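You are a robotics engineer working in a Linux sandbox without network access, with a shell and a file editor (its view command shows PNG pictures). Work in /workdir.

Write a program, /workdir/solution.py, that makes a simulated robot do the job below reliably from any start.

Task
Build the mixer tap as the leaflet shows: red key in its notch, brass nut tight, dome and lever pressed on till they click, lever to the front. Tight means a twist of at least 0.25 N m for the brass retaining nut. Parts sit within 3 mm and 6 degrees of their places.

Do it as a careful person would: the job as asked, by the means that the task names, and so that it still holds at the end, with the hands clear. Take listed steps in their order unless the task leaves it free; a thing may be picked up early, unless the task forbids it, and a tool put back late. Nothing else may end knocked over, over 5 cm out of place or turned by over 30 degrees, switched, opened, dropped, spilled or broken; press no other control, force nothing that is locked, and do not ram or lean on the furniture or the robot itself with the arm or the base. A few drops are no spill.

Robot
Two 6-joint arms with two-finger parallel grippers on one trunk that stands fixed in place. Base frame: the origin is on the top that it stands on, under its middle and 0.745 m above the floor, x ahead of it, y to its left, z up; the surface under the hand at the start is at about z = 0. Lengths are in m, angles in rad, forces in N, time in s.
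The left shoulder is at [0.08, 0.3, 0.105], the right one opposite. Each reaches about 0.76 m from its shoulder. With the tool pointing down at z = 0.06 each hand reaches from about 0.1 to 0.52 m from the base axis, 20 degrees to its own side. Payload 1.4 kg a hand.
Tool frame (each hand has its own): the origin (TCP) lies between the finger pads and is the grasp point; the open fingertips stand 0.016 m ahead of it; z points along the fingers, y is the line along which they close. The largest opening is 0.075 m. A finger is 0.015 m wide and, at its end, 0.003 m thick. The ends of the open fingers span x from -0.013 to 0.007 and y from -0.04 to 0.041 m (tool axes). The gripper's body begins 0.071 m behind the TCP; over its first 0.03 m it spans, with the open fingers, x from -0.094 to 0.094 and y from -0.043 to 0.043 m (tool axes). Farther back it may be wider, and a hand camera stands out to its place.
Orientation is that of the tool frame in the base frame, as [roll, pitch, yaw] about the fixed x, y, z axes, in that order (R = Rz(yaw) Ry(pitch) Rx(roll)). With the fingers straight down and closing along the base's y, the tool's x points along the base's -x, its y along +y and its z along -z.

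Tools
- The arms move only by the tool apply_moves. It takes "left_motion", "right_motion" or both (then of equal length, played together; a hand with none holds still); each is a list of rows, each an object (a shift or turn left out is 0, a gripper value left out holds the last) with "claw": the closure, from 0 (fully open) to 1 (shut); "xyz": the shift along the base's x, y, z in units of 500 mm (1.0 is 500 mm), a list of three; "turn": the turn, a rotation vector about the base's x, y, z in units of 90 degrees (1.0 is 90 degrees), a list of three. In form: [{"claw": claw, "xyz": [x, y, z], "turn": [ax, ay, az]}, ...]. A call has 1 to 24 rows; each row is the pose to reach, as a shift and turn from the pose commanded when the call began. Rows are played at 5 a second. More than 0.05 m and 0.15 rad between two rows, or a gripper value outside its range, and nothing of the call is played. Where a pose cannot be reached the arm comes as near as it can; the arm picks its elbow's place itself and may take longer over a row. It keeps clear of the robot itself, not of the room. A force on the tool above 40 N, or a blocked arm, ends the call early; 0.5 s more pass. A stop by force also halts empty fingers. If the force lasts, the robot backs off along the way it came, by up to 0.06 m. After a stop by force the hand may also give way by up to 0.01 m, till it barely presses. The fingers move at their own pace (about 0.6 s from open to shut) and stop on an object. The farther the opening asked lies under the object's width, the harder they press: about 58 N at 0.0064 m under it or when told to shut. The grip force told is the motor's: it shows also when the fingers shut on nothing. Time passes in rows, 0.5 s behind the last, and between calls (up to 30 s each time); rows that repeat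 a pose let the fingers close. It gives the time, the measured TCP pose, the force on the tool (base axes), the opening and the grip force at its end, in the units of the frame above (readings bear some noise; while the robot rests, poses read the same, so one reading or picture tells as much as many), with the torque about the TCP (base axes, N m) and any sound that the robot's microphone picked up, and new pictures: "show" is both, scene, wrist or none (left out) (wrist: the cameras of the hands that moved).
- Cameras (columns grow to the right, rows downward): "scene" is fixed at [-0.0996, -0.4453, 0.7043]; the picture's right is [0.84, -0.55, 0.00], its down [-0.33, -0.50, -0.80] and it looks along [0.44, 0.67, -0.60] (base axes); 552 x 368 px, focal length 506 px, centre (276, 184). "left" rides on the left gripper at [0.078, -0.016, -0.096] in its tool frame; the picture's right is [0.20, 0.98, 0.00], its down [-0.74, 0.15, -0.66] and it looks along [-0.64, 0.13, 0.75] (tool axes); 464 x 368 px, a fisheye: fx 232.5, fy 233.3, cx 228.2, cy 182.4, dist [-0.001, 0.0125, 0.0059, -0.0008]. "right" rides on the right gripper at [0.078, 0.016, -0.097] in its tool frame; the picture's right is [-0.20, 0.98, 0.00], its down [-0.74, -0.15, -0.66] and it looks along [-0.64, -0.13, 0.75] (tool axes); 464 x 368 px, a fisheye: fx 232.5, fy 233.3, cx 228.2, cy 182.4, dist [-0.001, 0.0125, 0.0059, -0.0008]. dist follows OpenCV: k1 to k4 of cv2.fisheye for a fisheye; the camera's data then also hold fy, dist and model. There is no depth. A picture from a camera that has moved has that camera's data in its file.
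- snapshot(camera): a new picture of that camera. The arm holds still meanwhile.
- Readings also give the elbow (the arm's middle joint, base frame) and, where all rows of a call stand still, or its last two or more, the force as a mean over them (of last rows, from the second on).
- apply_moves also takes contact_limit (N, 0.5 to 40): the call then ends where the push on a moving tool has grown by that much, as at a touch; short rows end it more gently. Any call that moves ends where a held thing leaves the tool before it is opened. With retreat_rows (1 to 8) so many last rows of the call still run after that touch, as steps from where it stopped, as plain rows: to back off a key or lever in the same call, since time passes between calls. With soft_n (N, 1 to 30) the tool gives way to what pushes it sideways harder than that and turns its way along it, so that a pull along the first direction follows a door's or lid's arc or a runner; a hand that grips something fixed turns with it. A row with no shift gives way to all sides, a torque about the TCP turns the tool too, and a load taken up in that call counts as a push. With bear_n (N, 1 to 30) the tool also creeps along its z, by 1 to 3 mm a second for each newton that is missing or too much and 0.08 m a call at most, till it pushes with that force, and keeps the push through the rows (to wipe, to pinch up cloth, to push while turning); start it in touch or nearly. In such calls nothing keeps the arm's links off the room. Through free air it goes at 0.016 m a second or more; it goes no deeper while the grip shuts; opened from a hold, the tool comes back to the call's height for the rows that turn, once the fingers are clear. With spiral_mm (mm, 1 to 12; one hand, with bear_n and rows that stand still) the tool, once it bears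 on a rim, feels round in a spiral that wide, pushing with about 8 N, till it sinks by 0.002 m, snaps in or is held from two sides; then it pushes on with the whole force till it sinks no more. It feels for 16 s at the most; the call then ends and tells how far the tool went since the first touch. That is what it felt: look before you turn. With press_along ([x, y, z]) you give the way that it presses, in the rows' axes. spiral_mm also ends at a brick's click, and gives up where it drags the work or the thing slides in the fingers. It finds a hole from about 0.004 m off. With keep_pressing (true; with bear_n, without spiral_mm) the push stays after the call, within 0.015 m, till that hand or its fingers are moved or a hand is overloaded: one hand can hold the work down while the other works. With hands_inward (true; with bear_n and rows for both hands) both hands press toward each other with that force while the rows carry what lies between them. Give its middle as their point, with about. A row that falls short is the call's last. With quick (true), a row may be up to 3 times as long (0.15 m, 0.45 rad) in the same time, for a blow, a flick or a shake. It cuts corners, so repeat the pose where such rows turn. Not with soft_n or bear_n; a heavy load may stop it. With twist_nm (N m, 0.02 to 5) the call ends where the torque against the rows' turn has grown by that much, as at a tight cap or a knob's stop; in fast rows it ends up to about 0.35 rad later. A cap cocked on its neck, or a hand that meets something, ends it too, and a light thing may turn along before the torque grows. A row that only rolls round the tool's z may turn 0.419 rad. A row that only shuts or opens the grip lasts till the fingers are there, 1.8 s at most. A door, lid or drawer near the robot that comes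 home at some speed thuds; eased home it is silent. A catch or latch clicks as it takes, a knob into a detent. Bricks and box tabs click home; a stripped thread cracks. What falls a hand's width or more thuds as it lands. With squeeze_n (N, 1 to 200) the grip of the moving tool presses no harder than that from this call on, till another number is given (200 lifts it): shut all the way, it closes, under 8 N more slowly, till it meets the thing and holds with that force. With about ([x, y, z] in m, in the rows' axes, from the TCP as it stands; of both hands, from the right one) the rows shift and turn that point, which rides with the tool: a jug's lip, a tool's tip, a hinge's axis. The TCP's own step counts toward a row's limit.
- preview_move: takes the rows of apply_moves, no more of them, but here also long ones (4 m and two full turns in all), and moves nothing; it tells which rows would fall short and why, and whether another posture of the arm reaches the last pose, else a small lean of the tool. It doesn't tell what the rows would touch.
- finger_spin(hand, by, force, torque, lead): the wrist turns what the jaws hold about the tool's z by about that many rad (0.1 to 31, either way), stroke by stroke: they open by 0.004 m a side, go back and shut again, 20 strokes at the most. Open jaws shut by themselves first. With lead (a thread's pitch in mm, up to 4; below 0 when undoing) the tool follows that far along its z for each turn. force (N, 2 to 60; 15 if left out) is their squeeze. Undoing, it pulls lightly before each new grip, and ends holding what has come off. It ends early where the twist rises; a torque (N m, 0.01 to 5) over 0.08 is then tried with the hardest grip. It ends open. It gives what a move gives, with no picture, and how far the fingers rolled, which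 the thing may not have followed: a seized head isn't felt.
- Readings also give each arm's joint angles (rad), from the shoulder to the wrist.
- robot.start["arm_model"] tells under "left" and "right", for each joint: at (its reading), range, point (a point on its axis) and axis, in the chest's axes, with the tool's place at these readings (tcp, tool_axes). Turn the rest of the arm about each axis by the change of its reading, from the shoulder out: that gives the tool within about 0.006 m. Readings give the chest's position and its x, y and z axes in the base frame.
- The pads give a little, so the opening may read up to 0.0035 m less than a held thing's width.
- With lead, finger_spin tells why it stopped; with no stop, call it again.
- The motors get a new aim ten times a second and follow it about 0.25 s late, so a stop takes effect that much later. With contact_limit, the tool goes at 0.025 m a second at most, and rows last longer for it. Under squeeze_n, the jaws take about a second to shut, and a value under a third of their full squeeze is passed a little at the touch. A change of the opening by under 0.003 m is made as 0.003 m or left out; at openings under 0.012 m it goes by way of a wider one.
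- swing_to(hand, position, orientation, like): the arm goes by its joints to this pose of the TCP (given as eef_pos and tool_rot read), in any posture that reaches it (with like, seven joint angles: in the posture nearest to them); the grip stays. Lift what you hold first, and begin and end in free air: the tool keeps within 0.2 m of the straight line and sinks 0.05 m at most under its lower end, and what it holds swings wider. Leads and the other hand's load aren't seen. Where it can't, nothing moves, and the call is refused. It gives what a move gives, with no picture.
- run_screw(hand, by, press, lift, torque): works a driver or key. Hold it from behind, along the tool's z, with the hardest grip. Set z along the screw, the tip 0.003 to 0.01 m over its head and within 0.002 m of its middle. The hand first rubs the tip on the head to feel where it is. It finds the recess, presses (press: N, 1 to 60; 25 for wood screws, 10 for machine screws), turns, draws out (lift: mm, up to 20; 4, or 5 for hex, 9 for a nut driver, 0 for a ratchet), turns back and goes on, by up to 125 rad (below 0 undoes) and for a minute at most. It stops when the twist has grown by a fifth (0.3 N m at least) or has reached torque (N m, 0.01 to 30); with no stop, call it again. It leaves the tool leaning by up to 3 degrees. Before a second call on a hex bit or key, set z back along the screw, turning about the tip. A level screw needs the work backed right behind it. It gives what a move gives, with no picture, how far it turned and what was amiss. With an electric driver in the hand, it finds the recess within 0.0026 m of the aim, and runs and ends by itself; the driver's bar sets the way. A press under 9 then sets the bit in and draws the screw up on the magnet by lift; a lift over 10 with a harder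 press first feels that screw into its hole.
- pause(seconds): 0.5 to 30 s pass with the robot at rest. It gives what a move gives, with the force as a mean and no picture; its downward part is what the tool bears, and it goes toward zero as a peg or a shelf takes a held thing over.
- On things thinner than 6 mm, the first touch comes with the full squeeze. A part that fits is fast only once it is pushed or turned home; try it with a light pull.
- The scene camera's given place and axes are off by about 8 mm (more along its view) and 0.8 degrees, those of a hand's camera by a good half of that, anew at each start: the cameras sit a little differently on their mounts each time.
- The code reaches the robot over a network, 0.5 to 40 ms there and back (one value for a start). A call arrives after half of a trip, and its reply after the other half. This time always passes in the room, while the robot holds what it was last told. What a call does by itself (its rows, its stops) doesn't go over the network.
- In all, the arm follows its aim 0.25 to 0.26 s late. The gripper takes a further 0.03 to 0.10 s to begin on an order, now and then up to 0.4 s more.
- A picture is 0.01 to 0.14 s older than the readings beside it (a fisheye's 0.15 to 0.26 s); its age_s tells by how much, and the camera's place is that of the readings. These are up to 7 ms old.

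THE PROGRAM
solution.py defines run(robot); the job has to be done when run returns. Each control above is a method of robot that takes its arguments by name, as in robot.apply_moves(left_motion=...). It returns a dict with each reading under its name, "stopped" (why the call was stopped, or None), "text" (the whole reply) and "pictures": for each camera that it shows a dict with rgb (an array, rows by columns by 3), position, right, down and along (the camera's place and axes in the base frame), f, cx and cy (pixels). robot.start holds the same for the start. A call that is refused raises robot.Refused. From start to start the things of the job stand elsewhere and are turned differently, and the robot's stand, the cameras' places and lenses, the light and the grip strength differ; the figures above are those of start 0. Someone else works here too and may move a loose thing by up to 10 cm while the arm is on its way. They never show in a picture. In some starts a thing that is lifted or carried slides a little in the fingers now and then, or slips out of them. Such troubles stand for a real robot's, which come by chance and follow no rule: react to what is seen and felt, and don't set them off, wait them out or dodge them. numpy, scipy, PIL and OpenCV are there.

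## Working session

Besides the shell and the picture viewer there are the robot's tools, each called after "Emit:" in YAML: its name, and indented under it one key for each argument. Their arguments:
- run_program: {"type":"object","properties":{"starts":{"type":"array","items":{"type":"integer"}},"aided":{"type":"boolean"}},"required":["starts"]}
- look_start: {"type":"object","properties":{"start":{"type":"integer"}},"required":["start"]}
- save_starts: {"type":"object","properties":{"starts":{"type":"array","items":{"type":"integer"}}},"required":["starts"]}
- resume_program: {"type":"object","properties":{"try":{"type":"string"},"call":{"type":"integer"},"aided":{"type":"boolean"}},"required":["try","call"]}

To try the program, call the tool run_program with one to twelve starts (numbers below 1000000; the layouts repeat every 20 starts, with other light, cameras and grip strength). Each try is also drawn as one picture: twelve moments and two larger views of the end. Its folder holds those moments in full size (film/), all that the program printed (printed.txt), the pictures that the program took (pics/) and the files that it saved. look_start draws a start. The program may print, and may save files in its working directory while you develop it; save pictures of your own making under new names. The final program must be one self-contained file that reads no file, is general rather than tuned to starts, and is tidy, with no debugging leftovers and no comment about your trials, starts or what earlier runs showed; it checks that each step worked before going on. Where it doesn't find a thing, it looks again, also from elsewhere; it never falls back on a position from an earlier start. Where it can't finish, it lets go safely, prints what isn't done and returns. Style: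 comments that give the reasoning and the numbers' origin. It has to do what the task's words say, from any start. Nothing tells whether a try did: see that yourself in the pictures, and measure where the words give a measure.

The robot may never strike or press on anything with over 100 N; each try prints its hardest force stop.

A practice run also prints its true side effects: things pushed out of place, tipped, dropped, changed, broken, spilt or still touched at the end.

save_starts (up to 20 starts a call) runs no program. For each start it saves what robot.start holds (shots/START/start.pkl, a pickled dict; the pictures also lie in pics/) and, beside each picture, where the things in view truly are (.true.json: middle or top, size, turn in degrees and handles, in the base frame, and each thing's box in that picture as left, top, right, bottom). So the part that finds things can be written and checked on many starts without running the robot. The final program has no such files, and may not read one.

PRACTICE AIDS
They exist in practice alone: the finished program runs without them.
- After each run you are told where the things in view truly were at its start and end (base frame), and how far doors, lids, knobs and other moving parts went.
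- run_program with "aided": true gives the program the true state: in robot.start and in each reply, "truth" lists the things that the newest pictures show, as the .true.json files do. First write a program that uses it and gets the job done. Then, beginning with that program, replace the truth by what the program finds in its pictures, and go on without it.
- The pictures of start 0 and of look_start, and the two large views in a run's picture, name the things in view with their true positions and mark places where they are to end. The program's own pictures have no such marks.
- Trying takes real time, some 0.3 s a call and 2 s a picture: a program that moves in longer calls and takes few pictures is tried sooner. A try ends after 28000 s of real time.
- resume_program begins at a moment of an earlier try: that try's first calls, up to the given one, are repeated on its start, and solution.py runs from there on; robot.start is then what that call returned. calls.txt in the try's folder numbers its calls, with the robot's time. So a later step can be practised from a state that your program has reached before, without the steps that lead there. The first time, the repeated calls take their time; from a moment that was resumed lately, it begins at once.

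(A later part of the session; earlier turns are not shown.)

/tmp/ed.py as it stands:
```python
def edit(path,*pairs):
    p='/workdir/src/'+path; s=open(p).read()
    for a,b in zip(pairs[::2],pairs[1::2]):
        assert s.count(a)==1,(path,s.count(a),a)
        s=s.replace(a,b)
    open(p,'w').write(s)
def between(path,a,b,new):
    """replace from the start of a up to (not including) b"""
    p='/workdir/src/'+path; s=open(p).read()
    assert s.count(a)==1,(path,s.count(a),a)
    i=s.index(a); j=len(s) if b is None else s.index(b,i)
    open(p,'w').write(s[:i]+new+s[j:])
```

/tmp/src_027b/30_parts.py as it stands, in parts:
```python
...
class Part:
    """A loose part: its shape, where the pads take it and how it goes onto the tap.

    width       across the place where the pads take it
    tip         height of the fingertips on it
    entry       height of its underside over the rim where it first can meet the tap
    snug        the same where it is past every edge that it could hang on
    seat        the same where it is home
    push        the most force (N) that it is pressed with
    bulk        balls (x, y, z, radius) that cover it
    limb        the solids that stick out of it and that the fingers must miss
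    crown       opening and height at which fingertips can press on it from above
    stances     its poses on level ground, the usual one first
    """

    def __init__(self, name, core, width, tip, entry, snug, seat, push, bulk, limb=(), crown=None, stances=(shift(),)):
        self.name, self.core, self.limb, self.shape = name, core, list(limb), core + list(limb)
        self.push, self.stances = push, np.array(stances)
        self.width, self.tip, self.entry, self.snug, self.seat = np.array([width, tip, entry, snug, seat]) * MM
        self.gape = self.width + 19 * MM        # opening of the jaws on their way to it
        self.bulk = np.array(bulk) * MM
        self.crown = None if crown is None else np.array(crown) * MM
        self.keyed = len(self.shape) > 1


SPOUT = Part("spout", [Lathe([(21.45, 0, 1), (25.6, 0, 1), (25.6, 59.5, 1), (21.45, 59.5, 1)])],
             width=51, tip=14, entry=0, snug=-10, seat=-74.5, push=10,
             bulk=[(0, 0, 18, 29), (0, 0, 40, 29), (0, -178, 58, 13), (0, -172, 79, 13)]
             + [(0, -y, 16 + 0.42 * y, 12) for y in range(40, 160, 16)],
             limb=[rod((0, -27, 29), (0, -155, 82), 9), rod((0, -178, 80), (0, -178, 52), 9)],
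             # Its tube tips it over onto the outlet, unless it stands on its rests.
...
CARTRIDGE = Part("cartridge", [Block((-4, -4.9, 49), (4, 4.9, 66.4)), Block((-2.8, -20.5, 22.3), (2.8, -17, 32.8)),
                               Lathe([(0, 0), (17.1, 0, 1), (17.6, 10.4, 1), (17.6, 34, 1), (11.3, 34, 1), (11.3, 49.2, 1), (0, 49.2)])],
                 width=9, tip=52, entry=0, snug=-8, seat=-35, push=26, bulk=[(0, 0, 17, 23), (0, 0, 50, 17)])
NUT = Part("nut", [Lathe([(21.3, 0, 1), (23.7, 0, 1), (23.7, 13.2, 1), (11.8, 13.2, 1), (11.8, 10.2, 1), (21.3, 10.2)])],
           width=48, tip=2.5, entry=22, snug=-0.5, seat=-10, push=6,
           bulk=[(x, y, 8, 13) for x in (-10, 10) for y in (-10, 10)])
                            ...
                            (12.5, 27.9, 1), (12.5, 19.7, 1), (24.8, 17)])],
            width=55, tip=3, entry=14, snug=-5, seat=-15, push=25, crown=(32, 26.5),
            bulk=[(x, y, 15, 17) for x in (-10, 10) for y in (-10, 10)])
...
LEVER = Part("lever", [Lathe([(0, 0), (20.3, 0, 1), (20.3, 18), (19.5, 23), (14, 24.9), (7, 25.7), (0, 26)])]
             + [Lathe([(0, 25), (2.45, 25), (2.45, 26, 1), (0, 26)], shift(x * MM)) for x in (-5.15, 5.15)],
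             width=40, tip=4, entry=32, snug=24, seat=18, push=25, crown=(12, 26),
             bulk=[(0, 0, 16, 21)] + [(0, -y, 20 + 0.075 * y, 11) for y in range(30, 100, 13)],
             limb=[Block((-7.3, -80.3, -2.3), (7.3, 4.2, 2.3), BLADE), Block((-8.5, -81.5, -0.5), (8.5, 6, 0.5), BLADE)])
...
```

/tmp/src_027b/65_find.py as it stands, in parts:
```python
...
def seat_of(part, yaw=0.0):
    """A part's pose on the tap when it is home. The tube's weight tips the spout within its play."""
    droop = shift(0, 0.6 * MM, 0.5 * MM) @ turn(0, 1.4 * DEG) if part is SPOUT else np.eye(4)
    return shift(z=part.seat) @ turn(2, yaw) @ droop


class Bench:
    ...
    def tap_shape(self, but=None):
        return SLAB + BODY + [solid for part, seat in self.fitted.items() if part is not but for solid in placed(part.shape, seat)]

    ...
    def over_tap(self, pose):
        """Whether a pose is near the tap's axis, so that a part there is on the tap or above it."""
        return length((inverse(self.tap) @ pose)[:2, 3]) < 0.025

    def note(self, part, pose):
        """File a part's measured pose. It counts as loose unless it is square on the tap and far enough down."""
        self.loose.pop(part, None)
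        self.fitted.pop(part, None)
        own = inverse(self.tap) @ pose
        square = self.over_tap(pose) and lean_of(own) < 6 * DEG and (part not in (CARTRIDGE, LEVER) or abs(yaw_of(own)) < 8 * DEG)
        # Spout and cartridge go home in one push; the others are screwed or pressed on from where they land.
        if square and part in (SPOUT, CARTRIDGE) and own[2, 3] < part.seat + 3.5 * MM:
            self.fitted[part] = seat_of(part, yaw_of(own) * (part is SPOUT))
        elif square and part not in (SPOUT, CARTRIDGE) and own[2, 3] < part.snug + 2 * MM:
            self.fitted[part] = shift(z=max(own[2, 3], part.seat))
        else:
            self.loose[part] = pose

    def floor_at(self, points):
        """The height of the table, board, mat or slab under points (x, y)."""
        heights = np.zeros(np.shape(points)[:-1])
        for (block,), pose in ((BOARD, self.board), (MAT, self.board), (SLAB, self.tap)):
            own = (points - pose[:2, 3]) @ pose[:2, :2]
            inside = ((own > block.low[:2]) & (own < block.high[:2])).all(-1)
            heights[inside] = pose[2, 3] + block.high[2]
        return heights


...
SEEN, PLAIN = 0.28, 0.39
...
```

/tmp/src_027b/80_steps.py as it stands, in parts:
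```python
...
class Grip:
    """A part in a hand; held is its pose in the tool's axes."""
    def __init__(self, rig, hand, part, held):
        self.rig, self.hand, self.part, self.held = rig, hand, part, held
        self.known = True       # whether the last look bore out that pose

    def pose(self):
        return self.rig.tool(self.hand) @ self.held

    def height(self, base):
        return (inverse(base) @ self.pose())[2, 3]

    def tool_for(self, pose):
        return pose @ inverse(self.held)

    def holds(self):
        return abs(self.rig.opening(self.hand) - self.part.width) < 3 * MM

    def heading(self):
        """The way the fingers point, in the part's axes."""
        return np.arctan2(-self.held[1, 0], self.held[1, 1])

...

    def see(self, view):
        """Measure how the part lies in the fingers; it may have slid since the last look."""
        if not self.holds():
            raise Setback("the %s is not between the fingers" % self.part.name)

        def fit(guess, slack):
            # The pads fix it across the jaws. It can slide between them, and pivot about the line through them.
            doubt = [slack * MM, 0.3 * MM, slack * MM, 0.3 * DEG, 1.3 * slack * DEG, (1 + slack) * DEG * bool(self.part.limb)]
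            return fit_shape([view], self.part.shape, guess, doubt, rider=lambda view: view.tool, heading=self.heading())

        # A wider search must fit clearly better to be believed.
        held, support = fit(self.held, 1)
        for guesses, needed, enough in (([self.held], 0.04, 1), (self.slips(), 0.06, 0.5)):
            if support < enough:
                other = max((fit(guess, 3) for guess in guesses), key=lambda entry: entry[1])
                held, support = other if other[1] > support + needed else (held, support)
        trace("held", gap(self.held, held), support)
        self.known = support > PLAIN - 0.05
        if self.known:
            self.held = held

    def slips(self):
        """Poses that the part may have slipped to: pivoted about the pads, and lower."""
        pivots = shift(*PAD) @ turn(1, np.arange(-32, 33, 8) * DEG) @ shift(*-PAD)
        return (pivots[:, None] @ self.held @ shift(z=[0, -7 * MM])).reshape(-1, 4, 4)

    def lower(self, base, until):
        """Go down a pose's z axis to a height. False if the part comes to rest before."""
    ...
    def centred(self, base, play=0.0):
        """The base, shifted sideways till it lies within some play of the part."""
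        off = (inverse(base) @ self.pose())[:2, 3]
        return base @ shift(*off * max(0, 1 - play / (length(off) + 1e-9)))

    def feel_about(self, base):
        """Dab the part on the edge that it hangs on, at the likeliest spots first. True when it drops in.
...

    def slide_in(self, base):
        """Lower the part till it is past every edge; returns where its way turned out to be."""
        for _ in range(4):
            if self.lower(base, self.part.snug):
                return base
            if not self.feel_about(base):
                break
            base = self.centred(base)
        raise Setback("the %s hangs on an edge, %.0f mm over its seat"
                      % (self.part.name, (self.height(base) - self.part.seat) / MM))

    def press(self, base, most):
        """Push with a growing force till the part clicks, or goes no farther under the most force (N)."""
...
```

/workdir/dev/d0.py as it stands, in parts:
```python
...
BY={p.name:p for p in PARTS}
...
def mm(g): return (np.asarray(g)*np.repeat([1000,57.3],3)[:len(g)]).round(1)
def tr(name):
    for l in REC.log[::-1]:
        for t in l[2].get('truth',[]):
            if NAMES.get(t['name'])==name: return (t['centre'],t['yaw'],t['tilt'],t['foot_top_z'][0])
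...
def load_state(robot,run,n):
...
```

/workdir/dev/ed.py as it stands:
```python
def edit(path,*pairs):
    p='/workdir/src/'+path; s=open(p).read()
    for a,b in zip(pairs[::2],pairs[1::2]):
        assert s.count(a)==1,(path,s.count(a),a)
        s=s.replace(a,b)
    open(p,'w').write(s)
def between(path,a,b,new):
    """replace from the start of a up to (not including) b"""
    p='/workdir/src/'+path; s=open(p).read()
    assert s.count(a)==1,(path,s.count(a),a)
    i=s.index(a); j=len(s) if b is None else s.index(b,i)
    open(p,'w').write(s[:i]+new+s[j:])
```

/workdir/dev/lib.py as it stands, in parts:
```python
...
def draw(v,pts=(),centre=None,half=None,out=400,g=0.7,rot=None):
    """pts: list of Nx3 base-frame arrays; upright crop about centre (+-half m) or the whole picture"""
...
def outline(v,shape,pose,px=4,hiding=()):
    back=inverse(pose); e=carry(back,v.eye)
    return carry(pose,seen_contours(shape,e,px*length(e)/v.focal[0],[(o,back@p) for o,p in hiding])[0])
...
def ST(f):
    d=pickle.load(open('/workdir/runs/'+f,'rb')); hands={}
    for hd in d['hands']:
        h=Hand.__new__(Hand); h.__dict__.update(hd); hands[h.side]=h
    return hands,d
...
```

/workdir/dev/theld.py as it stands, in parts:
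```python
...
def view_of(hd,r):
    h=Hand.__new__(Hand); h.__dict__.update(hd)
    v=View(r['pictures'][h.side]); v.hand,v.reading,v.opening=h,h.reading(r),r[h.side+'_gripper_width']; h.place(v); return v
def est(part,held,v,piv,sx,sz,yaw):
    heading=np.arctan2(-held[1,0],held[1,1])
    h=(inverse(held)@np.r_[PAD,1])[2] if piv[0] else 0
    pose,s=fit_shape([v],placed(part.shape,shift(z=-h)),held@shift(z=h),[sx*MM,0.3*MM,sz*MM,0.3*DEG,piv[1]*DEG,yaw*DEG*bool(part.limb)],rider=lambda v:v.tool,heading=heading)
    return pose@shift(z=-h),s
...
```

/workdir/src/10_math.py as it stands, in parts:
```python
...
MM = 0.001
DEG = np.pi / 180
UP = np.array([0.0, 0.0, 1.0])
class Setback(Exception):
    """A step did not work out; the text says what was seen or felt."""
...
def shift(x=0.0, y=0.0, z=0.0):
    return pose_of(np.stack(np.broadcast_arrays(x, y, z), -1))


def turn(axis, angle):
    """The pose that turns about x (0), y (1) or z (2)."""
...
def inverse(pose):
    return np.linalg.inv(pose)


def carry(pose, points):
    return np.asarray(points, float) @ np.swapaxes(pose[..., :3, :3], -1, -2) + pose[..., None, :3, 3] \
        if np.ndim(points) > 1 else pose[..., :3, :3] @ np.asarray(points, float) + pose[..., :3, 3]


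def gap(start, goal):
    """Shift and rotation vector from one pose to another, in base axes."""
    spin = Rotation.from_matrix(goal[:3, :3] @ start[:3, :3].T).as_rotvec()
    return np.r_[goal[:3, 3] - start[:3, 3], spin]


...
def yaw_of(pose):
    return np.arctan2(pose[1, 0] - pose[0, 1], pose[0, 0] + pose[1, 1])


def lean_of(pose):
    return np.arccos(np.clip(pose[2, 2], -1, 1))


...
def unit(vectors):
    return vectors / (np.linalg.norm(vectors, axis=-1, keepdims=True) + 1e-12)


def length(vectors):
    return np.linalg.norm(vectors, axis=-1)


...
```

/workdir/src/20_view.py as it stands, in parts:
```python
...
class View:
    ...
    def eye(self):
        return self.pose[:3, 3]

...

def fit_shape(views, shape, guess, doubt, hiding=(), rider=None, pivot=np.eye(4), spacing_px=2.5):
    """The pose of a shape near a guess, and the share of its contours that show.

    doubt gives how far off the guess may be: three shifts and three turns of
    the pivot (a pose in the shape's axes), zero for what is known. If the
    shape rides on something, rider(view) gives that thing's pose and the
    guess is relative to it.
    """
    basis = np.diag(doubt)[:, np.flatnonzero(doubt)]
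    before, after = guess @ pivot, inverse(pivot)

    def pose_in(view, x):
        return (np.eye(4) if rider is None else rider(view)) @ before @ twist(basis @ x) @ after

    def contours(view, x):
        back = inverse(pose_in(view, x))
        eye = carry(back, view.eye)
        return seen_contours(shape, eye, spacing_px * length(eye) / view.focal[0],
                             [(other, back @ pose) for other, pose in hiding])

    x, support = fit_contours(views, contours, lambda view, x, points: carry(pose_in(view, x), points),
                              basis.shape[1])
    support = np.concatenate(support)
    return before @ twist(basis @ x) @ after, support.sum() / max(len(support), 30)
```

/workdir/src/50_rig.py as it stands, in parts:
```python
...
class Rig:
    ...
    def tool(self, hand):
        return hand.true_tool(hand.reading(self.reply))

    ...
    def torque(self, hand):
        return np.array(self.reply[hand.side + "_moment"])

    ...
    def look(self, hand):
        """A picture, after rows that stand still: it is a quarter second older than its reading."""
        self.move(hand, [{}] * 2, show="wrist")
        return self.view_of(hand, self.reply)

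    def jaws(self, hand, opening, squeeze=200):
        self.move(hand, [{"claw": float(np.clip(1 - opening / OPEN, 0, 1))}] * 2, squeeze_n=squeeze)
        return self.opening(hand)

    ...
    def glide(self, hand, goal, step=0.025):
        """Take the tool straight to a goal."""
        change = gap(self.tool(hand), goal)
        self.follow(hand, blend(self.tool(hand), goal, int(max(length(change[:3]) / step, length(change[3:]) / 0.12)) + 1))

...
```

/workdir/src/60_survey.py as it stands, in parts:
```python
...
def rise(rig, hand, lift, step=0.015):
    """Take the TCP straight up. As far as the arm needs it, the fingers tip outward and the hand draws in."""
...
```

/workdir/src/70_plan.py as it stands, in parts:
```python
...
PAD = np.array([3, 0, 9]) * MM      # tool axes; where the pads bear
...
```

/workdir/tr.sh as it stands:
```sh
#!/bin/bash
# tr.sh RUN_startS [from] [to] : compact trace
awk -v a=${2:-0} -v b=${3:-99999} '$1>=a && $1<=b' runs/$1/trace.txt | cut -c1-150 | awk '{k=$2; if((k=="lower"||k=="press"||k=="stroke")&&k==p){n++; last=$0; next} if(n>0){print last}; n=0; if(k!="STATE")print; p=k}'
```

```bash
cd /workdir; cat > /tmp/e1.py <<'EOF'
exec(open('/workdir/dev/ed.py').read())
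between('80_steps.py','    def see(self, view):','    def slips(self):','''    def see(self, view, hiding=()):
        """Measure how the part lies in the fingers. True if it has slid or pivoted markedly since the last look."""
        part, before = self.part, self.held
        if not self.holds():
            raise Setback("the %s is not between the fingers" % part.name)
        # The pads fix it across the jaws. It can slide between them, and pivot about the line through them.
        pivot = shift(z=carry(inverse(before), PAD)[2]) @ turn(2, self.heading())
        doubt = [1.5 * MM, 0.3 * MM, 1.5 * MM, (1 if part.limb else 0.3) * DEG, 5 * DEG, 2 * DEG * bool(part.limb)]

        def fit(guess):
            return fit_shape([view], part.shape, guess, doubt, hiding, lambda view: view.tool, pivot)

        held, support = fit(before)
        if support < 0.5:
            # Among so many guesses one fits by chance, so it must fit clearly better to be believed.
            slipped = max(map(fit, self.slips()), key=support_of)
            held, support = slipped if slipped[1] > max(support + 0.12, PLAIN + 0.03) else (held, support)
        trace("held", gap(before @ pivot, held @ pivot), support)
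        self.known = support > SEEN
        if not self.known:
            raise Setback("the %s has slipped in the fingers" % part.name)
        self.held, change = held, gap(before @ pivot, held @ pivot)
        return length(change[:3]) > 3 * MM or length(change[3:]) > 3.5 * DEG

''')
edit('80_steps.py','''        self.known = True       # whether the last look bore out that pose
''','''        self.known = True       # whether the last look bore out that pose
        self.setbacks = 0
''',
'np.arange(-32, 33, 8) * DEG','np.arange(-40, 41, 10) * DEG',
'''    def slide_in(self, base):
        """Lower the part till it is past every edge; returns where its way turned out to be."""
        for _ in range(4):
            if self.lower(base, self.part.snug):
                return base
            if not self.feel_about(base):
''','''    def slide_in(self, base, tap):
        """Lower the part till it is past every edge of the tap; returns where its way turned out to be."""
        for _ in range(4):
            if self.lower(base, self.part.snug):
                return base
            if self.see(self.rig.look(self.hand), [tap]):
                raise Setback("the %s has slipped in the fingers on its way down" % self.part.name)
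            if not self.feel_about(base):
''')
edit('20_view.py','def fit_shape(','''def support_of(fit):
    return fit[1]


def fit_shape(''')
EOF
python3 /tmp/e1.py; grep -n "lambda entry: entry\[1\]\|lambda fit: fit\[1\]\|entry\[0\]" src/*.py
cat > dev/theld3.py <<'EOF'
import sys; names=sys.argv[1:]
src=open('/workdir/dev/theld.py').read().split("def est(")[0]; exec(src)
def signed(pose,tool):
    x=unit(np.cross(tool[:3,1],UP)); return np.degrees(pose[:3,2]@x)
last=[None]
def trace(tag,g,s): last[0]=(g,s)
for run,hd,name,held0,vs in C:
    if name not in names: continue
    part=BY[name]; V_=[view_of(hd,r) for r,t,i in vs]
    g=Grip(None,None,part,held0); g.holds=lambda:True
    line='%-12s %-9s T tilt %-10s yaw %4d |'%(run,name,[t['tilt'] for r,t,i in vs],vs[-1][1]['yaw'])
    for v in V_:
        try: big=g.see(v)
        except Setback: big='X'
        line+=' %5.1f %s %.2f |'%(signed(v.tool@g.held,v.tool),big if big=='X' else '*' if big else ' ',last[0][1])
    print(line,'%.1f'%np.degrees(yaw_of(v.tool@g.held)),flush=True)
EOF
export OMP_NUM_THREADS=1; (python3 dev/theld3.py spout cartridge nut > /tmp/a.txt &  python3 dev/theld3.py dome lever > /tmp/b.txt; wait); sort -k2,2 -s /tmp/a.txt /tmp/b.txt
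```

```text
src/20_view.py:297:    return x, np.split(support, np.cumsum([len(entry[0]) for entry in seen])[:-1])
src/65_find.py:122:    return max((fit_tap(bench, views, guess) for guess in guesses), key=lambda fit: fit[1])
src/65_find.py:134:    return near if near[1] > PLAIN else max(map(fit, last + np.arange(-90, 91, 6) * DEG), key=lambda entry: entry[1])
src/65_find.py:214:        for _, pose in sorted(found, key=lambda entry: -entry[0]):
src/65_find.py:248:            best = max(found + [best], key=lambda entry: entry[0])
027_start1   cartridge T tilt [1, 0, 1]  yaw  145 |  -0.1   0.54 |   1.3   0.56 |   1.2   0.58 | 145.6
027_start3   cartridge T tilt [1, 1, 1]  yaw -124 |   1.1   0.55 |  -0.9   0.56 |   0.4   0.55 | -123.4
027_start5   cartridge T tilt [1, 1, 1]  yaw   -3 |  -0.1   0.61 |  -0.3   0.57 |   0.0   0.58 | -2.5
027_start6   cartridge T tilt [1, 0, 1]  yaw  -45 |   0.3   0.62 |   1.4   0.62 |   1.1   0.62 | -45.0
027_start8   cartridge T tilt [4, 4, 4]  yaw  -16 |   0.8   0.52 |   2.5   0.44 |   3.6   0.46 | -16.2
027_start9   cartridge T tilt [2, 2, 1]  yaw  106 |   0.8   0.51 |   2.4   0.53 |   1.2   0.52 | 106.5
027_start1   dome      T tilt [1, 1, 1]  yaw -162 |   0.6   0.51 |   1.0   0.53 |   0.8   0.58 | -12.4
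027_start3   dome      T tilt [31, 33, 1] yaw -169 | -33.2 * 0.58 | -34.3   0.54 |  -2.7   0.55 | 34.0
027_start5   dome      T tilt [0, 1, 1]  yaw   17 |  -3.4   0.52 |  -2.8   0.58 |   0.7 * 0.60 | -137.7
027_start9   dome      T tilt [29, 9, 3] yaw  -37 |   4.8 * 0.40 |  28.2 * 0.36 |   0.7 * 0.47 | -126.3
027_start1   lever     T tilt [5, 2, 1]  yaw  146 |  -6.3 * 0.66 |  -0.1   0.53 |   1.9   0.57 | 144.9
027_start3   lever     T tilt [1, 0, 0]  yaw -124 |   0.9   0.54 |   0.0   0.54 |   0.6   0.54 | -124.0
027_start5   lever     T tilt [1, 1, 1]  yaw   -4 |  -1.9   0.47 |  -1.2   0.55 |  -1.4   0.61 | -4.0
027_start9   lever     T tilt [1, 1, 1]  yaw  107 |   0.7   0.68 |   0.4   0.66 |   0.4   0.67 | 106.1
027_start1   nut       T tilt [0, 0, 1]  yaw  -49 |  -0.5   0.76 |  -0.3   0.75 |   0.2   0.77 | -139.3
027_start3   nut       T tilt [1, 0, 0]  yaw -132 |  -1.4   0.76 |  -0.8   0.72 |  -0.3   0.69 | 101.4
027_start5   nut       T tilt [0, 1, 1]  yaw  -40 |   0.2   0.61 |   0.2   0.57 |  -0.6   0.58 | -130.3
027_start6   nut       T tilt [1, 0, 0]  yaw    6 |  -1.6   0.67 |  -0.1   0.72 |  -0.2   0.70 | -105.5
027_start8   nut       T tilt [1, 0, 1]  yaw  -76 |  -0.5   0.64 |  -1.4   0.61 |  -0.8   0.59 | 58.9
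027_start8   nut       T tilt [2, 1, 1]  yaw  -77 |   1.0   0.62 |   0.1   0.61 |  -0.2   0.58 | 59.4
027_start9   nut       T tilt [1, 2, 1]  yaw  144 |  -1.2   0.53 |   0.9   0.56 |   1.0   0.56 | -126.4
027_start1   spout     T tilt [3, 1, 1]  yaw   78 |   2.4   0.60 |  -0.1   0.58 |  -0.4   0.56 | 77.7
027_start3   spout     T tilt [2, 1, 1]  yaw -128 |  -0.3   0.53 |  -1.2   0.52 |  -0.5   0.52 | -124.0
027_start5   spout     T tilt [4, 1, 1]  yaw    0 |   4.2   0.58 |  -0.1   0.52 |  -0.5   0.54 | -3.1
027_start6   spout     T tilt [3, 0, 0]  yaw  -43 |  -0.8   0.55 |   0.2   0.57 |  -0.0   0.59 | -45.6
027_start7   spout     T tilt [1, 0, 1]  yaw    9 |   1.4   0.62 |  -0.0   0.62 |  -0.6   0.64 | 7.6
027_start8   spout     T tilt [2, 1, 1]  yaw  -12 |   1.1   0.50 |  -0.3   0.47 |  -0.2   0.48 | -15.7
027_start9   spout     T tilt [1, 1, 2]  yaw  107 |   2.1   0.57 |   0.3   0.55 |   0.1   0.56 | 105.9
027_start11  cartridge T tilt [1, 1, 2]  yaw  -91 |   1.2   0.61 |   0.7   0.56 |  -0.1   0.57 | -90.8
027_start12  cartridge T tilt [0, 1, 2]  yaw   56 |   1.5   0.59 |   0.2   0.59 |  -0.4   0.61 | 55.4
027_start18  cartridge T tilt [1, 1, 3]  yaw   15 |   0.7   0.50 |   3.3   0.52 |  -0.7   0.52 | 14.5
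027_start11  dome      T tilt [1, 0, 0]  yaw  -54 |   1.6   0.51 |   1.2   0.52 |  -0.7   0.57 | 81.5
027_start12  dome      T tilt [1, 1, 1]  yaw  -42 |   0.2   0.61 |   0.4   0.62 |  -0.1   0.64 | -88.1
027_start18  dome      T tilt [1, 0, 1]  yaw  -65 |  -1.8   0.47 |  -1.7   0.56 |  -1.7   0.61 | -105.7
027_start11  lever     T tilt [2, 2, 3]  yaw  -91 |   0.4   0.56 |   0.8   0.55 |   1.0   0.57 | -90.7
027_start12  lever     T tilt [2, 1, 1]  yaw   56 |  -0.1   0.59 |  -0.3   0.61 |  -0.3   0.63 | 55.0
027_start18  lever     T tilt [5, 4, 3]  yaw   10 |  -3.2   0.58 |  -2.5   0.59 |  -2.0   0.60 | 13.9
027_start11  nut       T tilt [1, 1, 1]  yaw  -69 |   0.3   0.66 |   0.3   0.66 |   0.2   0.66 | 21.9
027_start12  nut       T tilt [1, 1, 1]  yaw -131 |  -0.3   0.72 |  -0.3   0.69 |  -0.3   0.70 | 130.5
027_start18  nut       T tilt [2, 1, 1]  yaw  -56 |  -2.6   0.79 |   0.5   0.76 |  -0.9   0.74 | 81.5
027_start11  spout     T tilt [1, 1, 1]  yaw  -88 |   0.3   0.56 |  -0.4   0.57 |   0.4   0.55 | -91.2
027_start12  spout     T tilt [4, 1, 1]  yaw   56 |   1.3   0.55 |   1.6   0.50 |   1.0   0.51 | 54.7
027_start18  spout     T tilt [5, 1, 1]  yaw -130 |  -4.7   0.56 |  -0.3   0.59 |  -0.4   0.57 | -128.0
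027_start19  spout     T tilt [2, 0, 0]  yaw   25 |   1.2   0.65 |  -0.2   0.67 |  -0.1   0.63 | 23.3
```

```bash
cd /workdir; sed -i 's/key=lambda fit: fit\[1\]/key=support_of/; s/key=lambda entry: entry\[1\]/key=support_of/' src/65_find.py; cat > /tmp/v.py <<'EOF'
src=open('/workdir/dev/theld.py').read().split("def est(")[0]; exec(src)
def trace(*a): pass
ims=[]
for run,hd,name,held0,vs in C:
    if name!='lever': continue
    part=BY[name]; g=Grip(None,None,part,held0); g.holds=lambda:True
    for r,t,i in vs:
        v=view_of(hd,r); g.see(v)
    P=v.tool@g.held
    print(run,'heading %.0f lean %.0f'%(np.degrees(g.heading()),np.degrees(np.arccos(-g.held[2,2]))),t['yaw'],t['tilt'],'%.1f'%np.degrees(yaw_of(P)))
    ims.append(draw(v,[outline(v,part.shape,P,6)],out=420))
cv2.imwrite('/workdir/viz/a.png',np.vstack([np.hstack(ims[:3]),np.hstack(ims[-3:])]))
EOF
OMP_NUM_THREADS=1 python3 /tmp/v.py; grep -n "lever" runs/027_start18/trace.txt | head; ./tr.sh 027_start18 478 541
```

```text
027_start1 heading -92 lean 29 146.0 1 144.9
027_start11 heading 75 lean 22 -91.0 3 -90.7
027_start12 heading -81 lean 23 56.0 1 55.0
027_start18 heading -69 lean 26 10.0 3 13.9
027_start3 heading 83 lean 28 -124.0 0 -124.0
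027_start5 heading -66 lean 26 -4.0 1 -4.0
027_start9 heading -113 lean 28 107.0 1 106.1
6:32 find lever [386.6 -50.9 11.3 -0 -0 -90.4] 0.51 1.00 T([0.344, -0.05, 0.025], -90.0, 0, 0.009)
7:32 plan lever aside 2.50
8:35 see lever [2 1.7 -3.1 0 0 0.7] 0.57 T([0.344, -0.05, 0.025], -90.0, 0, 0.009)
9:40 see lever [1.1 -0.1 -0.6 0 0 -0.1] 0.53 T([0.344, -0.05, 0.025], -90.0, 0, 0.009)
10:44 see lever [2.2 -0.3 -0.1 0 0 0.1] 0.51 T([0.344, -0.05, 0.025], -90.0, 0, 0.009)
28:109 find lever [161 -4.4 0.5 0 0 -2.6] 0.49 1.00 T([0.156, -0.046, 0.016], -1.0, 0, 0.0)
220:478 plan lever left 1.44 24.00 True
221:481 see lever [-2.5 -0.6 -0.6 0 0 0] 0.53 T([0.156, -0.046, 0.016], -1.0, 0, 0.0)
222:486 see lever [0.1 -0.5 -1.3 0 0 0.7] 0.51 T([0.156, -0.046, 0.016], -1.0, 0, 0.0)
223:489 see lever [-1.7 4 2.2 0 0 1.5] 0.41 T([0.156, -0.046, 0.016], -1.0, 0, 0.0)
478 see tap [0.9 0.5 0 -0.1 0.3 -0.4] 0.54
478 on tap dome [0.1 0 -12.1 0.1 -0.6 -120] 0.40 T([0.319, 0.152, 0.144], -65.0, 0, 0.129)
478 plan lever left 1.44 24.00 True
481 see lever [-2.5 -0.6 -0.6 0 0 0] 0.53 T([0.156, -0.046, 0.016], -1.0, 0, 0.0)
486 see lever [0.1 -0.5 -1.3 0 0 0.7] 0.51 T([0.156, -0.046, 0.016], -1.0, 0, 0.0)
489 see lever [-1.7 4 2.2 0 0 1.5] 0.41 T([0.156, -0.046, 0.016], -1.0, 0, 0.0)
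494 held [-2 0.2 1.6 -1.4 4.2 -3.2] 0.61 T([0.154, -0.042, 0.059], -2.0, 1, 0.042)
496 held [-0 -0 -0.3 0.4 -1.1 0.8] 0.57 T([0.324, 0.11, 0.225], 9.0, 5, 0.203)
496 see tap [0.1 -0.5 0 -0 -0.3 0.6] 0.61
501 held [0 0.1 0.1 0.1 -0.3 0.3] 0.56 T([0.328, 0.11, 0.203], 10.0, 4, 0.184)
501 see tap [-0.2 -0.4 -0 -0 0 0] 0.58
505 held [-0 0 0.3 0.1 -0.6 0.4] 0.57 T([0.328, 0.11, 0.196], 10.0, 3, 0.177)
505 see tap [0.1 0.3 0.1 -0 -0.1 0.1] 0.57
510 lower [0.9 -0 33.9 0 -0.1 0.4] [1.8 -1 1.2] T([0.329, 0.11, 0.194], 11.0, 3, 0.175)
512 lower [-0.2 0.1 33.3 -0.1 -0.4 0.1] [-2.1 0.3 1] T([0.328, 0.111, 0.193], 11.0, 3, 0.175)
513 dab [0.7 -1.3 33.9 0 0.3 0] [1 -0.4 2.5] [0.5 -1] T([0.329, 0.109, 0.194], 11.0, 2, 0.176)
514 dab [-0.8 1.6 32 0.2 0.6 0.1] [0.9 -0.8 0.3] [-0.5 1.5] T([0.327, 0.112, 0.191], 11.0, 1, 0.174)
515 dab [0 0 33 -0.2 -0.2 -0.2] [0.6 0.3 2.3] [0.75 0.75] T([0.328, 0.111, 0.192], 11.0, 2, 0.175)
516 dab [-0.4 0.4 32.6 -0.3 -0.2 -0.3] [4.1 -0.9 3.9] [0.5 1.25] T([0.328, 0.111, 0.192], 11.0, 2, 0.174)
517 dab [-0.8 0.2 32.3 0.3 0.5 0.3] [1.4 -0.1 2.1] [-0.5 -1.5] T([0.329, 0.111, 0.191], 11.0, 1, 0.175)
518 dab [1.7 -2.8 33.8 -0.4 -0.6 -0.1] [1.1 -0.3 4.4] [-0.5 -1.5] T([0.331, 0.109, 0.193], 11.0, 1, 0.176)
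519 dab [-0.4 -0.8 32.6 0.2 -0.2 0.1] [1.8 1.1 2.8] [-0.5 -1.5] T([0.329, 0.111, 0.191], 11.0, 1, 0.175)
520 dab [-0.3 1.6 31.5 0.3 0.6 0.2] [0.8 -1.1 0.7] [0.75 1.25] T([0.328, 0.112, 0.19], 11.0, 0, 0.173)
521 dab [2.1 0.4 33.4 -0.1 -0.1 -0] [2.4 -0.8 3.9] [1.25 0.25] T([0.33, 0.111, 0.192], 11.0, 1, 0.176)
522 dab [1.2 -2.2 33.5 -0.2 -0.6 -0.1] [1.4 1.4 3.7] [0 -2.25] T([0.33, 0.11, 0.192], 11.0, 1, 0.175)
523 dab [0.2 0.2 32.1 0.3 0.4 -0.1] [0.2 -1.1 3.9] [1 1] T([0.329, 0.111, 0.19], 11.0, 1, 0.173)
524 dab [-0.1 -1 32.4 -0.4 0 -0] [1.1 -0.1 1.6] [-0.25 -2] T([0.329, 0.111, 0.19], 11.0, 1, 0.174)
525 dab [-0.3 1.3 31.1 0.1 -0.1 0.2] [3 -1.6 4.5] [1 1.5] T([0.328, 0.112, 0.189], 11.0, 1, 0.171)
526 lower [-0.3 0.1 30.7 -0 -0.3 0.1] [1 -0.6 2.7] T([0.327, 0.112, 0.189], 11.0, 1, 0.172)
528 lower [-0.4 0.6 20.7 0.6 0.9 -0] [-1.3 0.3 -0.9] T([0.327, 0.112, 0.178], 11.0, 2, 0.16)
529 press [-1.2 -0.2 20 -0 0.2 -0.1] [1.1 -0.4 1.3] 0.00 T([0.327, 0.112, 0.178], 11.0, 1, 0.161)
535 press [0.3 0 18.2 0.1 -0 0] [-2.9 1.2 18.1] 15.00 T([0.327, 0.112, 0.177], 11.0, 1, 0.16)
536 !!  snap 
536 press [0.3 0.3 16.7 0.1 0 0] [-1.5 0.9 18.1] 15.00 T([0.327, 0.112, 0.177], 11.0, 0, 0.161)
540 see tap [0.2 0.2 -0.7 0 -0.1 -0] 0.62
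540 on tap lever [0.5 0 17.8 0.4 0.7 -2.7] 0.65 T([0.327, 0.112, 0.177], 11.0, 0, 0.162)
```

View /workdir/viz/a.png

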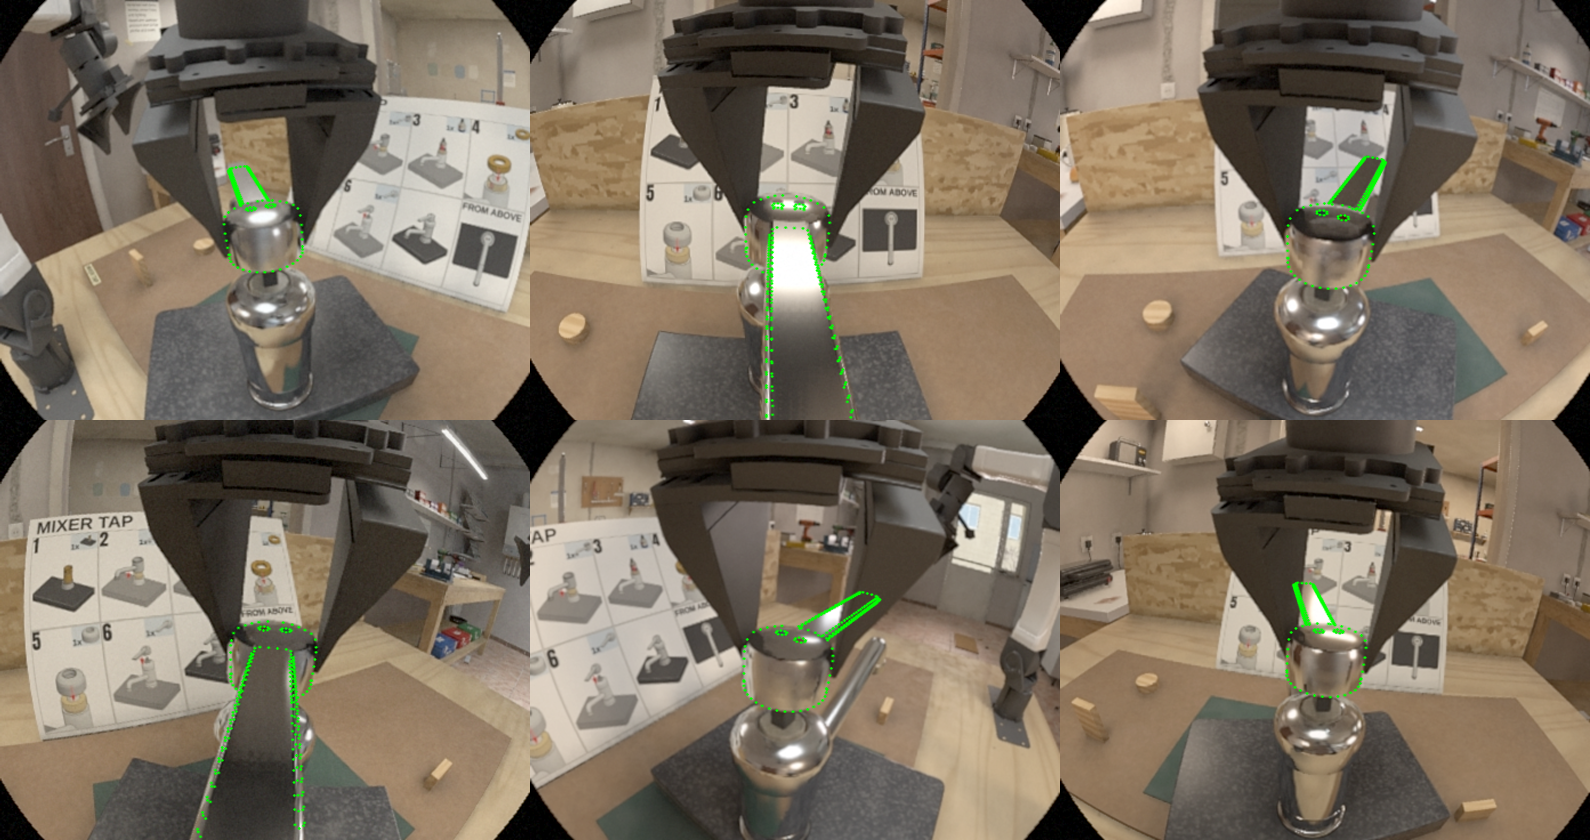

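```bash
cd /workdir; cat > /tmp/v.py <<'EOF'
src=open('/workdir/dev/theld.py').read().split("def est(")[0]; exec(src)
def trace(*a): pass
ims=[]
for run,hd,name,held0,vs in C:
    if name!='lever' or run!='027_start18': continue
    part=BY[name]; g=Grip(None,None,part,held0); g.holds=lambda:True
    for r,t,i in vs:
        v=view_of(hd,r); g.see(v)
        P=v.tool@g.held
        print(run,t,mm(gap(np.eye(4),P)),carry(P,(0,-.0405,.0158)))
        ims.append(draw(v,[outline(v,part.shape,P,8)],centre=carry(P,(0,-0.01,0.02)),half=0.06,out=520))
cv2.imwrite('/workdir/viz/a.png',np.hstack(ims[:3]))
EOF
OMP_NUM_THREADS=1 python3 /tmp/v.py
```

```text
027_start18 {'name': 'tap lever', 'centre': [0.324, 0.11, 0.225], 'size': [0.041, 0.122, 0.031], 'yaw': 9.0, 'tilt': 5, 'foot_top_z': [0.203, 0.246]} [318.6 149.1 205.9  -2.7  -1.7  12.4] [0.3268 0.1103 0.2237]
027_start18 {'name': 'tap lever', 'centre': [0.328, 0.11, 0.203], 'size': [0.041, 0.122, 0.031], 'yaw': 10.0, 'tilt': 4, 'foot_top_z': [0.184, 0.223]} [322.  149.  185.3  -1.5  -2.4  13.2] [0.3305 0.1099 0.2023]
027_start18 {'name': 'tap lever', 'centre': [0.328, 0.11, 0.196], 'size': [0.041, 0.122, 0.031], 'yaw': 10.0, 'tilt': 3, 'foot_top_z': [0.177, 0.215]} [322.6 148.9 177.7  -1.   -2.4  13.9] [0.3317 0.1098 0.1944]
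```

View /workdir/viz/a.png

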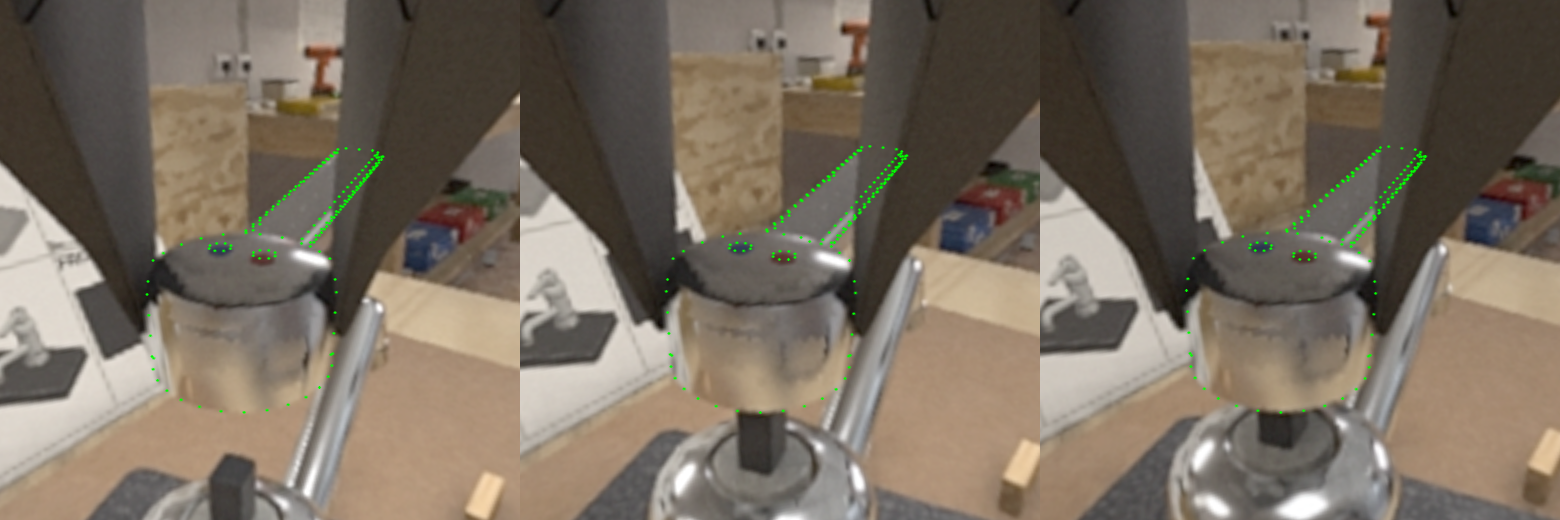

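```bash
cd /workdir; cat > /tmp/e2.py <<'EOF'
exec(open('/workdir/dev/ed.py').read())
edit('30_parts.py',"push=26, bulk=[(0, 0, 17, 23), (0, 0, 50, 17)])","push=26, crown=(0, 66.4),\n                 bulk=[(0, 0, 17, 23), (0, 0, 50, 17)])")
between('65_find.py','    def note(self, part, pose):','    def floor_at(self','''    def note(self, part, pose):
        """File a part's measured pose. It counts as loose unless it is square on the tap and far enough down."""
        self.loose.pop(part, None)
        self.fitted.pop(part, None)
        own = inverse(self.tap) @ pose
        square = self.over_tap(pose) and lean_of(own) < 6 * DEG and (part not in (CARTRIDGE, LEVER) or abs(yaw_of(own)) < 8 * DEG)
        if not square or own[2, 3] > part.caught:
            self.loose[part] = pose
        elif part is SPOUT:
            self.fitted[part] = seat_of(part, yaw_of(own))
        else:
            self.fitted[part] = shift(z=max(own[2, 3], part.seat)) @ turn(2, yaw_of(own) * (part is LEVER))

''')
edit('30_parts.py',
'''    seat        the same where it is home
''','''    caught      the same below which it only has to be pressed or screwed on
    seat        the same where it is home
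''',
'def __init__(self, name, core, width, tip, entry, snug, seat, push,','def __init__(self, name, core, width, tip, entry, snug, caught, seat, push,',
'self.snug, self.seat = np.array([width, tip, entry, snug, seat]) * MM','self.snug, self.caught, self.seat = np.array([width, tip, entry, snug, caught, seat]) * MM',
'snug=-10, seat=-74.5','snug=-10, caught=-70.5, seat=-74.5',
'snug=-8, seat=-35','snug=-8, caught=-24.5, seat=-35',
'snug=-0.5, seat=-10','snug=-0.5, caught=-1, seat=-10',
'snug=-5, seat=-15','snug=-5, caught=-3, seat=-15',
'snug=24, seat=18','snug=24, caught=26, seat=18')
EOF
python3 /tmp/e2.py
cat > dev/x2.py <<'EOF'
def dev(robot):
    job,(base,)=load_state(robot,'027_start18',528)
    rig,grip,bench=job.rig,job.grip,job.bench; hand=grip.hand
    def rep(tag):
        v=rig.look(hand)
        pose,s=fit_shape([v],LEVER.shape,bench.tap@shift(z=grip.height(bench.tap)),[0.5*MM,0.5*MM,2*MM,0.7*DEG,0.7*DEG,5*DEG],[(bench.tap_shape(LEVER),bench.tap)])
        print(tag,'hand',mm(gap(np.eye(4),inverse(bench.tap)@grip.pose())),'seen',mm(gap(np.eye(4),inverse(bench.tap)@pose)),'%.2f'%s,tr('lever'),tr('cartridge')[1],tr('tap')[1],rig.torque(hand))
    rep('in')
    grip.press(base,25); print(rig.clicked); rep('pressed')
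    h=grip.height(base)
    for a in (3,6,9,12,6,3):
        rig.glide(hand,grip.tool_for(grip.centred(base)@shift(z=h)@turn(2,a*DEG))); rep(a)
    rig.jaws(hand,LEVER.gape); rep('open')
    rise(rig,hand,0.03); rep('up')
EOF
./build.sh x2
```

```text
2221 solution.py
```

Emit:
resume_program:
  try: "027_start18"
  call: 528
  aided: true

```text
start 18: the program ran to its end; ended at 813 s after 27 calls; force stops 0; side effects: none; picture: runs/028_start18/film.png
truly, at the start (base frame, m): granite offcut with the tap body middle [0.33, 0.108, 0.078], turned 15.0 degrees; swivel spout middle [0.302, 0.456, 0.035], turned -62.0 degrees; tap cartridge middle [0.453, -0.05, 0.043], turned -90.0 degrees; brass retaining nut middle [0.455, -0.14, 0.016], turned -90.0 degrees; chrome dome middle [0.355, -0.14, 0.023], turned -90.0 degrees; tap lever middle [0.344, -0.05, 0.025], turned -90.0 degrees; tap kit board middle [0.385, 0.16, 0.032], turned -90.0 degrees; mixer tap leaflet middle [0.655, 0.098, 0.133], turned -91.0 degrees
truly, at the end (base frame, m): granite offcut with the tap body middle [0.331, 0.108, 0.078], turned 15.0 degrees; swivel spout middle [0.339, 0.073, 0.113], turned 14.0 degrees; chrome dome middle [0.319, 0.152, 0.144], turned -65.0 degrees; tap lever middle [0.327, 0.112, 0.177], turned 11.0 degrees; tap kit board middle [0.385, 0.16, 0.032], turned -90.0 degrees; mixer tap leaflet middle [0.655, 0.098, 0.133], turned -91.0 degrees
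in hand [-0.7  1.9 20.8  0.6  0.9 -0. ] seen [ 0.4 -0.2 19.8  0.5  0.6 -3. ] 0.61 ([0.327, 0.112, 0.178], 11.0, 2, 0.16) 15.0 15.0 [0.03 0.   0.06]
True
pressed hand [-0.9  2.2 18.5 -0.2  0.2  0.1] seen [ 0.3  0.1 17.6 -0.1  0.1 -1.7] 0.62 ([0.327, 0.112, 0.177], 11.0, 0, 0.162) 15.0 15.0 [ 0.02 -0.08  0.07]
3 hand [-1.4  1.9 18.5  0.1 -0.3  0.8] seen [-0.3 -0.2 17.5  0.   0.  -1.5] 0.63 ([0.327, 0.112, 0.177], 11.0, 0, 0.161) 15.0 15.0 [-0.16  0.22 -0.42]
6 hand [-0.5  1.8 18.6  0.3 -0.2  4.3] seen [ 0.3  0.1 17.4 -0.2  0.1 -1. ] 0.56 ([0.327, 0.112, 0.177], 11.0, 0, 0.162) 15.0 15.0 [ 0.03  0.01 -0.61]
9 hand [-0.3  1.3 18.8  0.3 -0.5  8.9] seen [ 0.2  0.1 17.7 -0.3  0.2 -1.1] 0.52 ([0.327, 0.112, 0.177], 11.0, 0, 0.162) 15.0 15.0 [-0.07  0.1  -0.63]
12 hand [ 0.7  1.3 18.7  0.2 -0.2 11.2] seen [ 0.6  0.3 17.4 -0.4  0.5  0.1] 0.45 ([0.327, 0.112, 0.177], 12.0, 0, 0.162) 15.0 15.0 [-0.04  0.   -0.77]
6 hand [ 0.1  1.  19.  -0.2  0.6 10.3] seen [ 0.7  0.3 17.5 -0.3  0.3 -0.8] 0.50 ([0.327, 0.112, 0.177], 11.0, 0, 0.162) 16.0 15.0 [ 0.38 -0.39  0.1 ]
3 hand [-0.5  1.1 19.  -0.8  1.2  6.4] seen [ 0.3  0.1 17.2 -0.3  0.3 -1.2] 0.54 ([0.327, 0.112, 0.177], 11.0, 0, 0.162) 15.0 15.0 [ 0.07 -0.09  0.56]
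open hand [ 0.3  2.7 19.  -0.2  0.3  4.1] seen [ 0.4  0.2 17.3  0.1 -0.1 -1.6] 0.57 ([0.327, 0.112, 0.177], 11.0, 0, 0.162) 15.0 15.0 [ 0.   -0.03  0.05]
up hand [ 0.5  3.7 50.7 -0.3 -0.   3.5] seen [-0.1 -0.3 55.4  0.4 -0.  -4.5] 0.13 ([0.327, 0.112, 0.177], 11.0, 0, 0.162) 15.0 15.0 [-0.03 -0.03  0.06]
real 47 s
```

```bash
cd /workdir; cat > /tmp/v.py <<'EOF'
src=open('/workdir/dev/theld.py').read().split("def est(")[0]; exec(src)
def trace(*a): pass
for run,hd,name,held0,vs in C:
    if name!='lever': continue
    line='%-12s T %4d t%d |'%(run,vs[-1][1]['yaw'],vs[-1][1]['tilt'])
    for whole in (0,1):
        part=BY[name]; g=Grip(None,None,part,held0); g.holds=lambda:True
        for r,t,i in vs:
            v=view_of(hd,r)
            if whole: v.clear=v.in_frame
            g.see(v); P=v.tool@g.held
            line+=' %.1f (t%.1f)'%(np.degrees(yaw_of(P)),np.degrees(lean_of(P)))
        line+=' |'
    print(line)
hands,d=ST('027_start18/state528.pkl'); print(np.degrees(yaw_of(d['tap'])))
EOF
OMP_NUM_THREADS=1 python3 /tmp/v.py
```

```text
027_start1   T  146 t1 | 148.6 (t6.3) 144.8 (t0.3) 144.9 (t2.0) | 148.6 (t6.3) 144.7 (t0.5) 144.9 (t1.9) |
027_start11  T  -91 t3 | -90.1 (t0.4) -90.9 (t1.0) -90.7 (t1.5) | -90.0 (t0.6) -90.9 (t0.5) -90.6 (t0.4) |
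027_start12  T   56 t1 | 54.0 (t0.5) 55.1 (t0.6) 55.0 (t0.4) | 54.2 (t0.2) 55.0 (t0.2) 55.0 (t0.3) |
027_start18  T   10 t3 | 12.4 (t3.2) 13.2 (t2.9) 13.9 (t2.6) | 12.4 (t3.4) 14.4 (t2.3) 15.4 (t2.2) |
027_start3   T -124 t0 | -123.1 (t1.6) -123.1 (t1.3) -124.0 (t1.8) | -123.2 (t2.0) -123.2 (t1.5) -124.1 (t2.4) |Traceback (most recent call last):
  File "/tmp/v.py", line 11, in <module>
    g.see(v); P=v.tool@g.held
    ~~~~~^^^
  File "/workdir/src/80_steps.py", line 59, in see
    raise Setback("the %s has slipped in the fingers" % part.name)
Setback: the lever has slipped in the fingers
```

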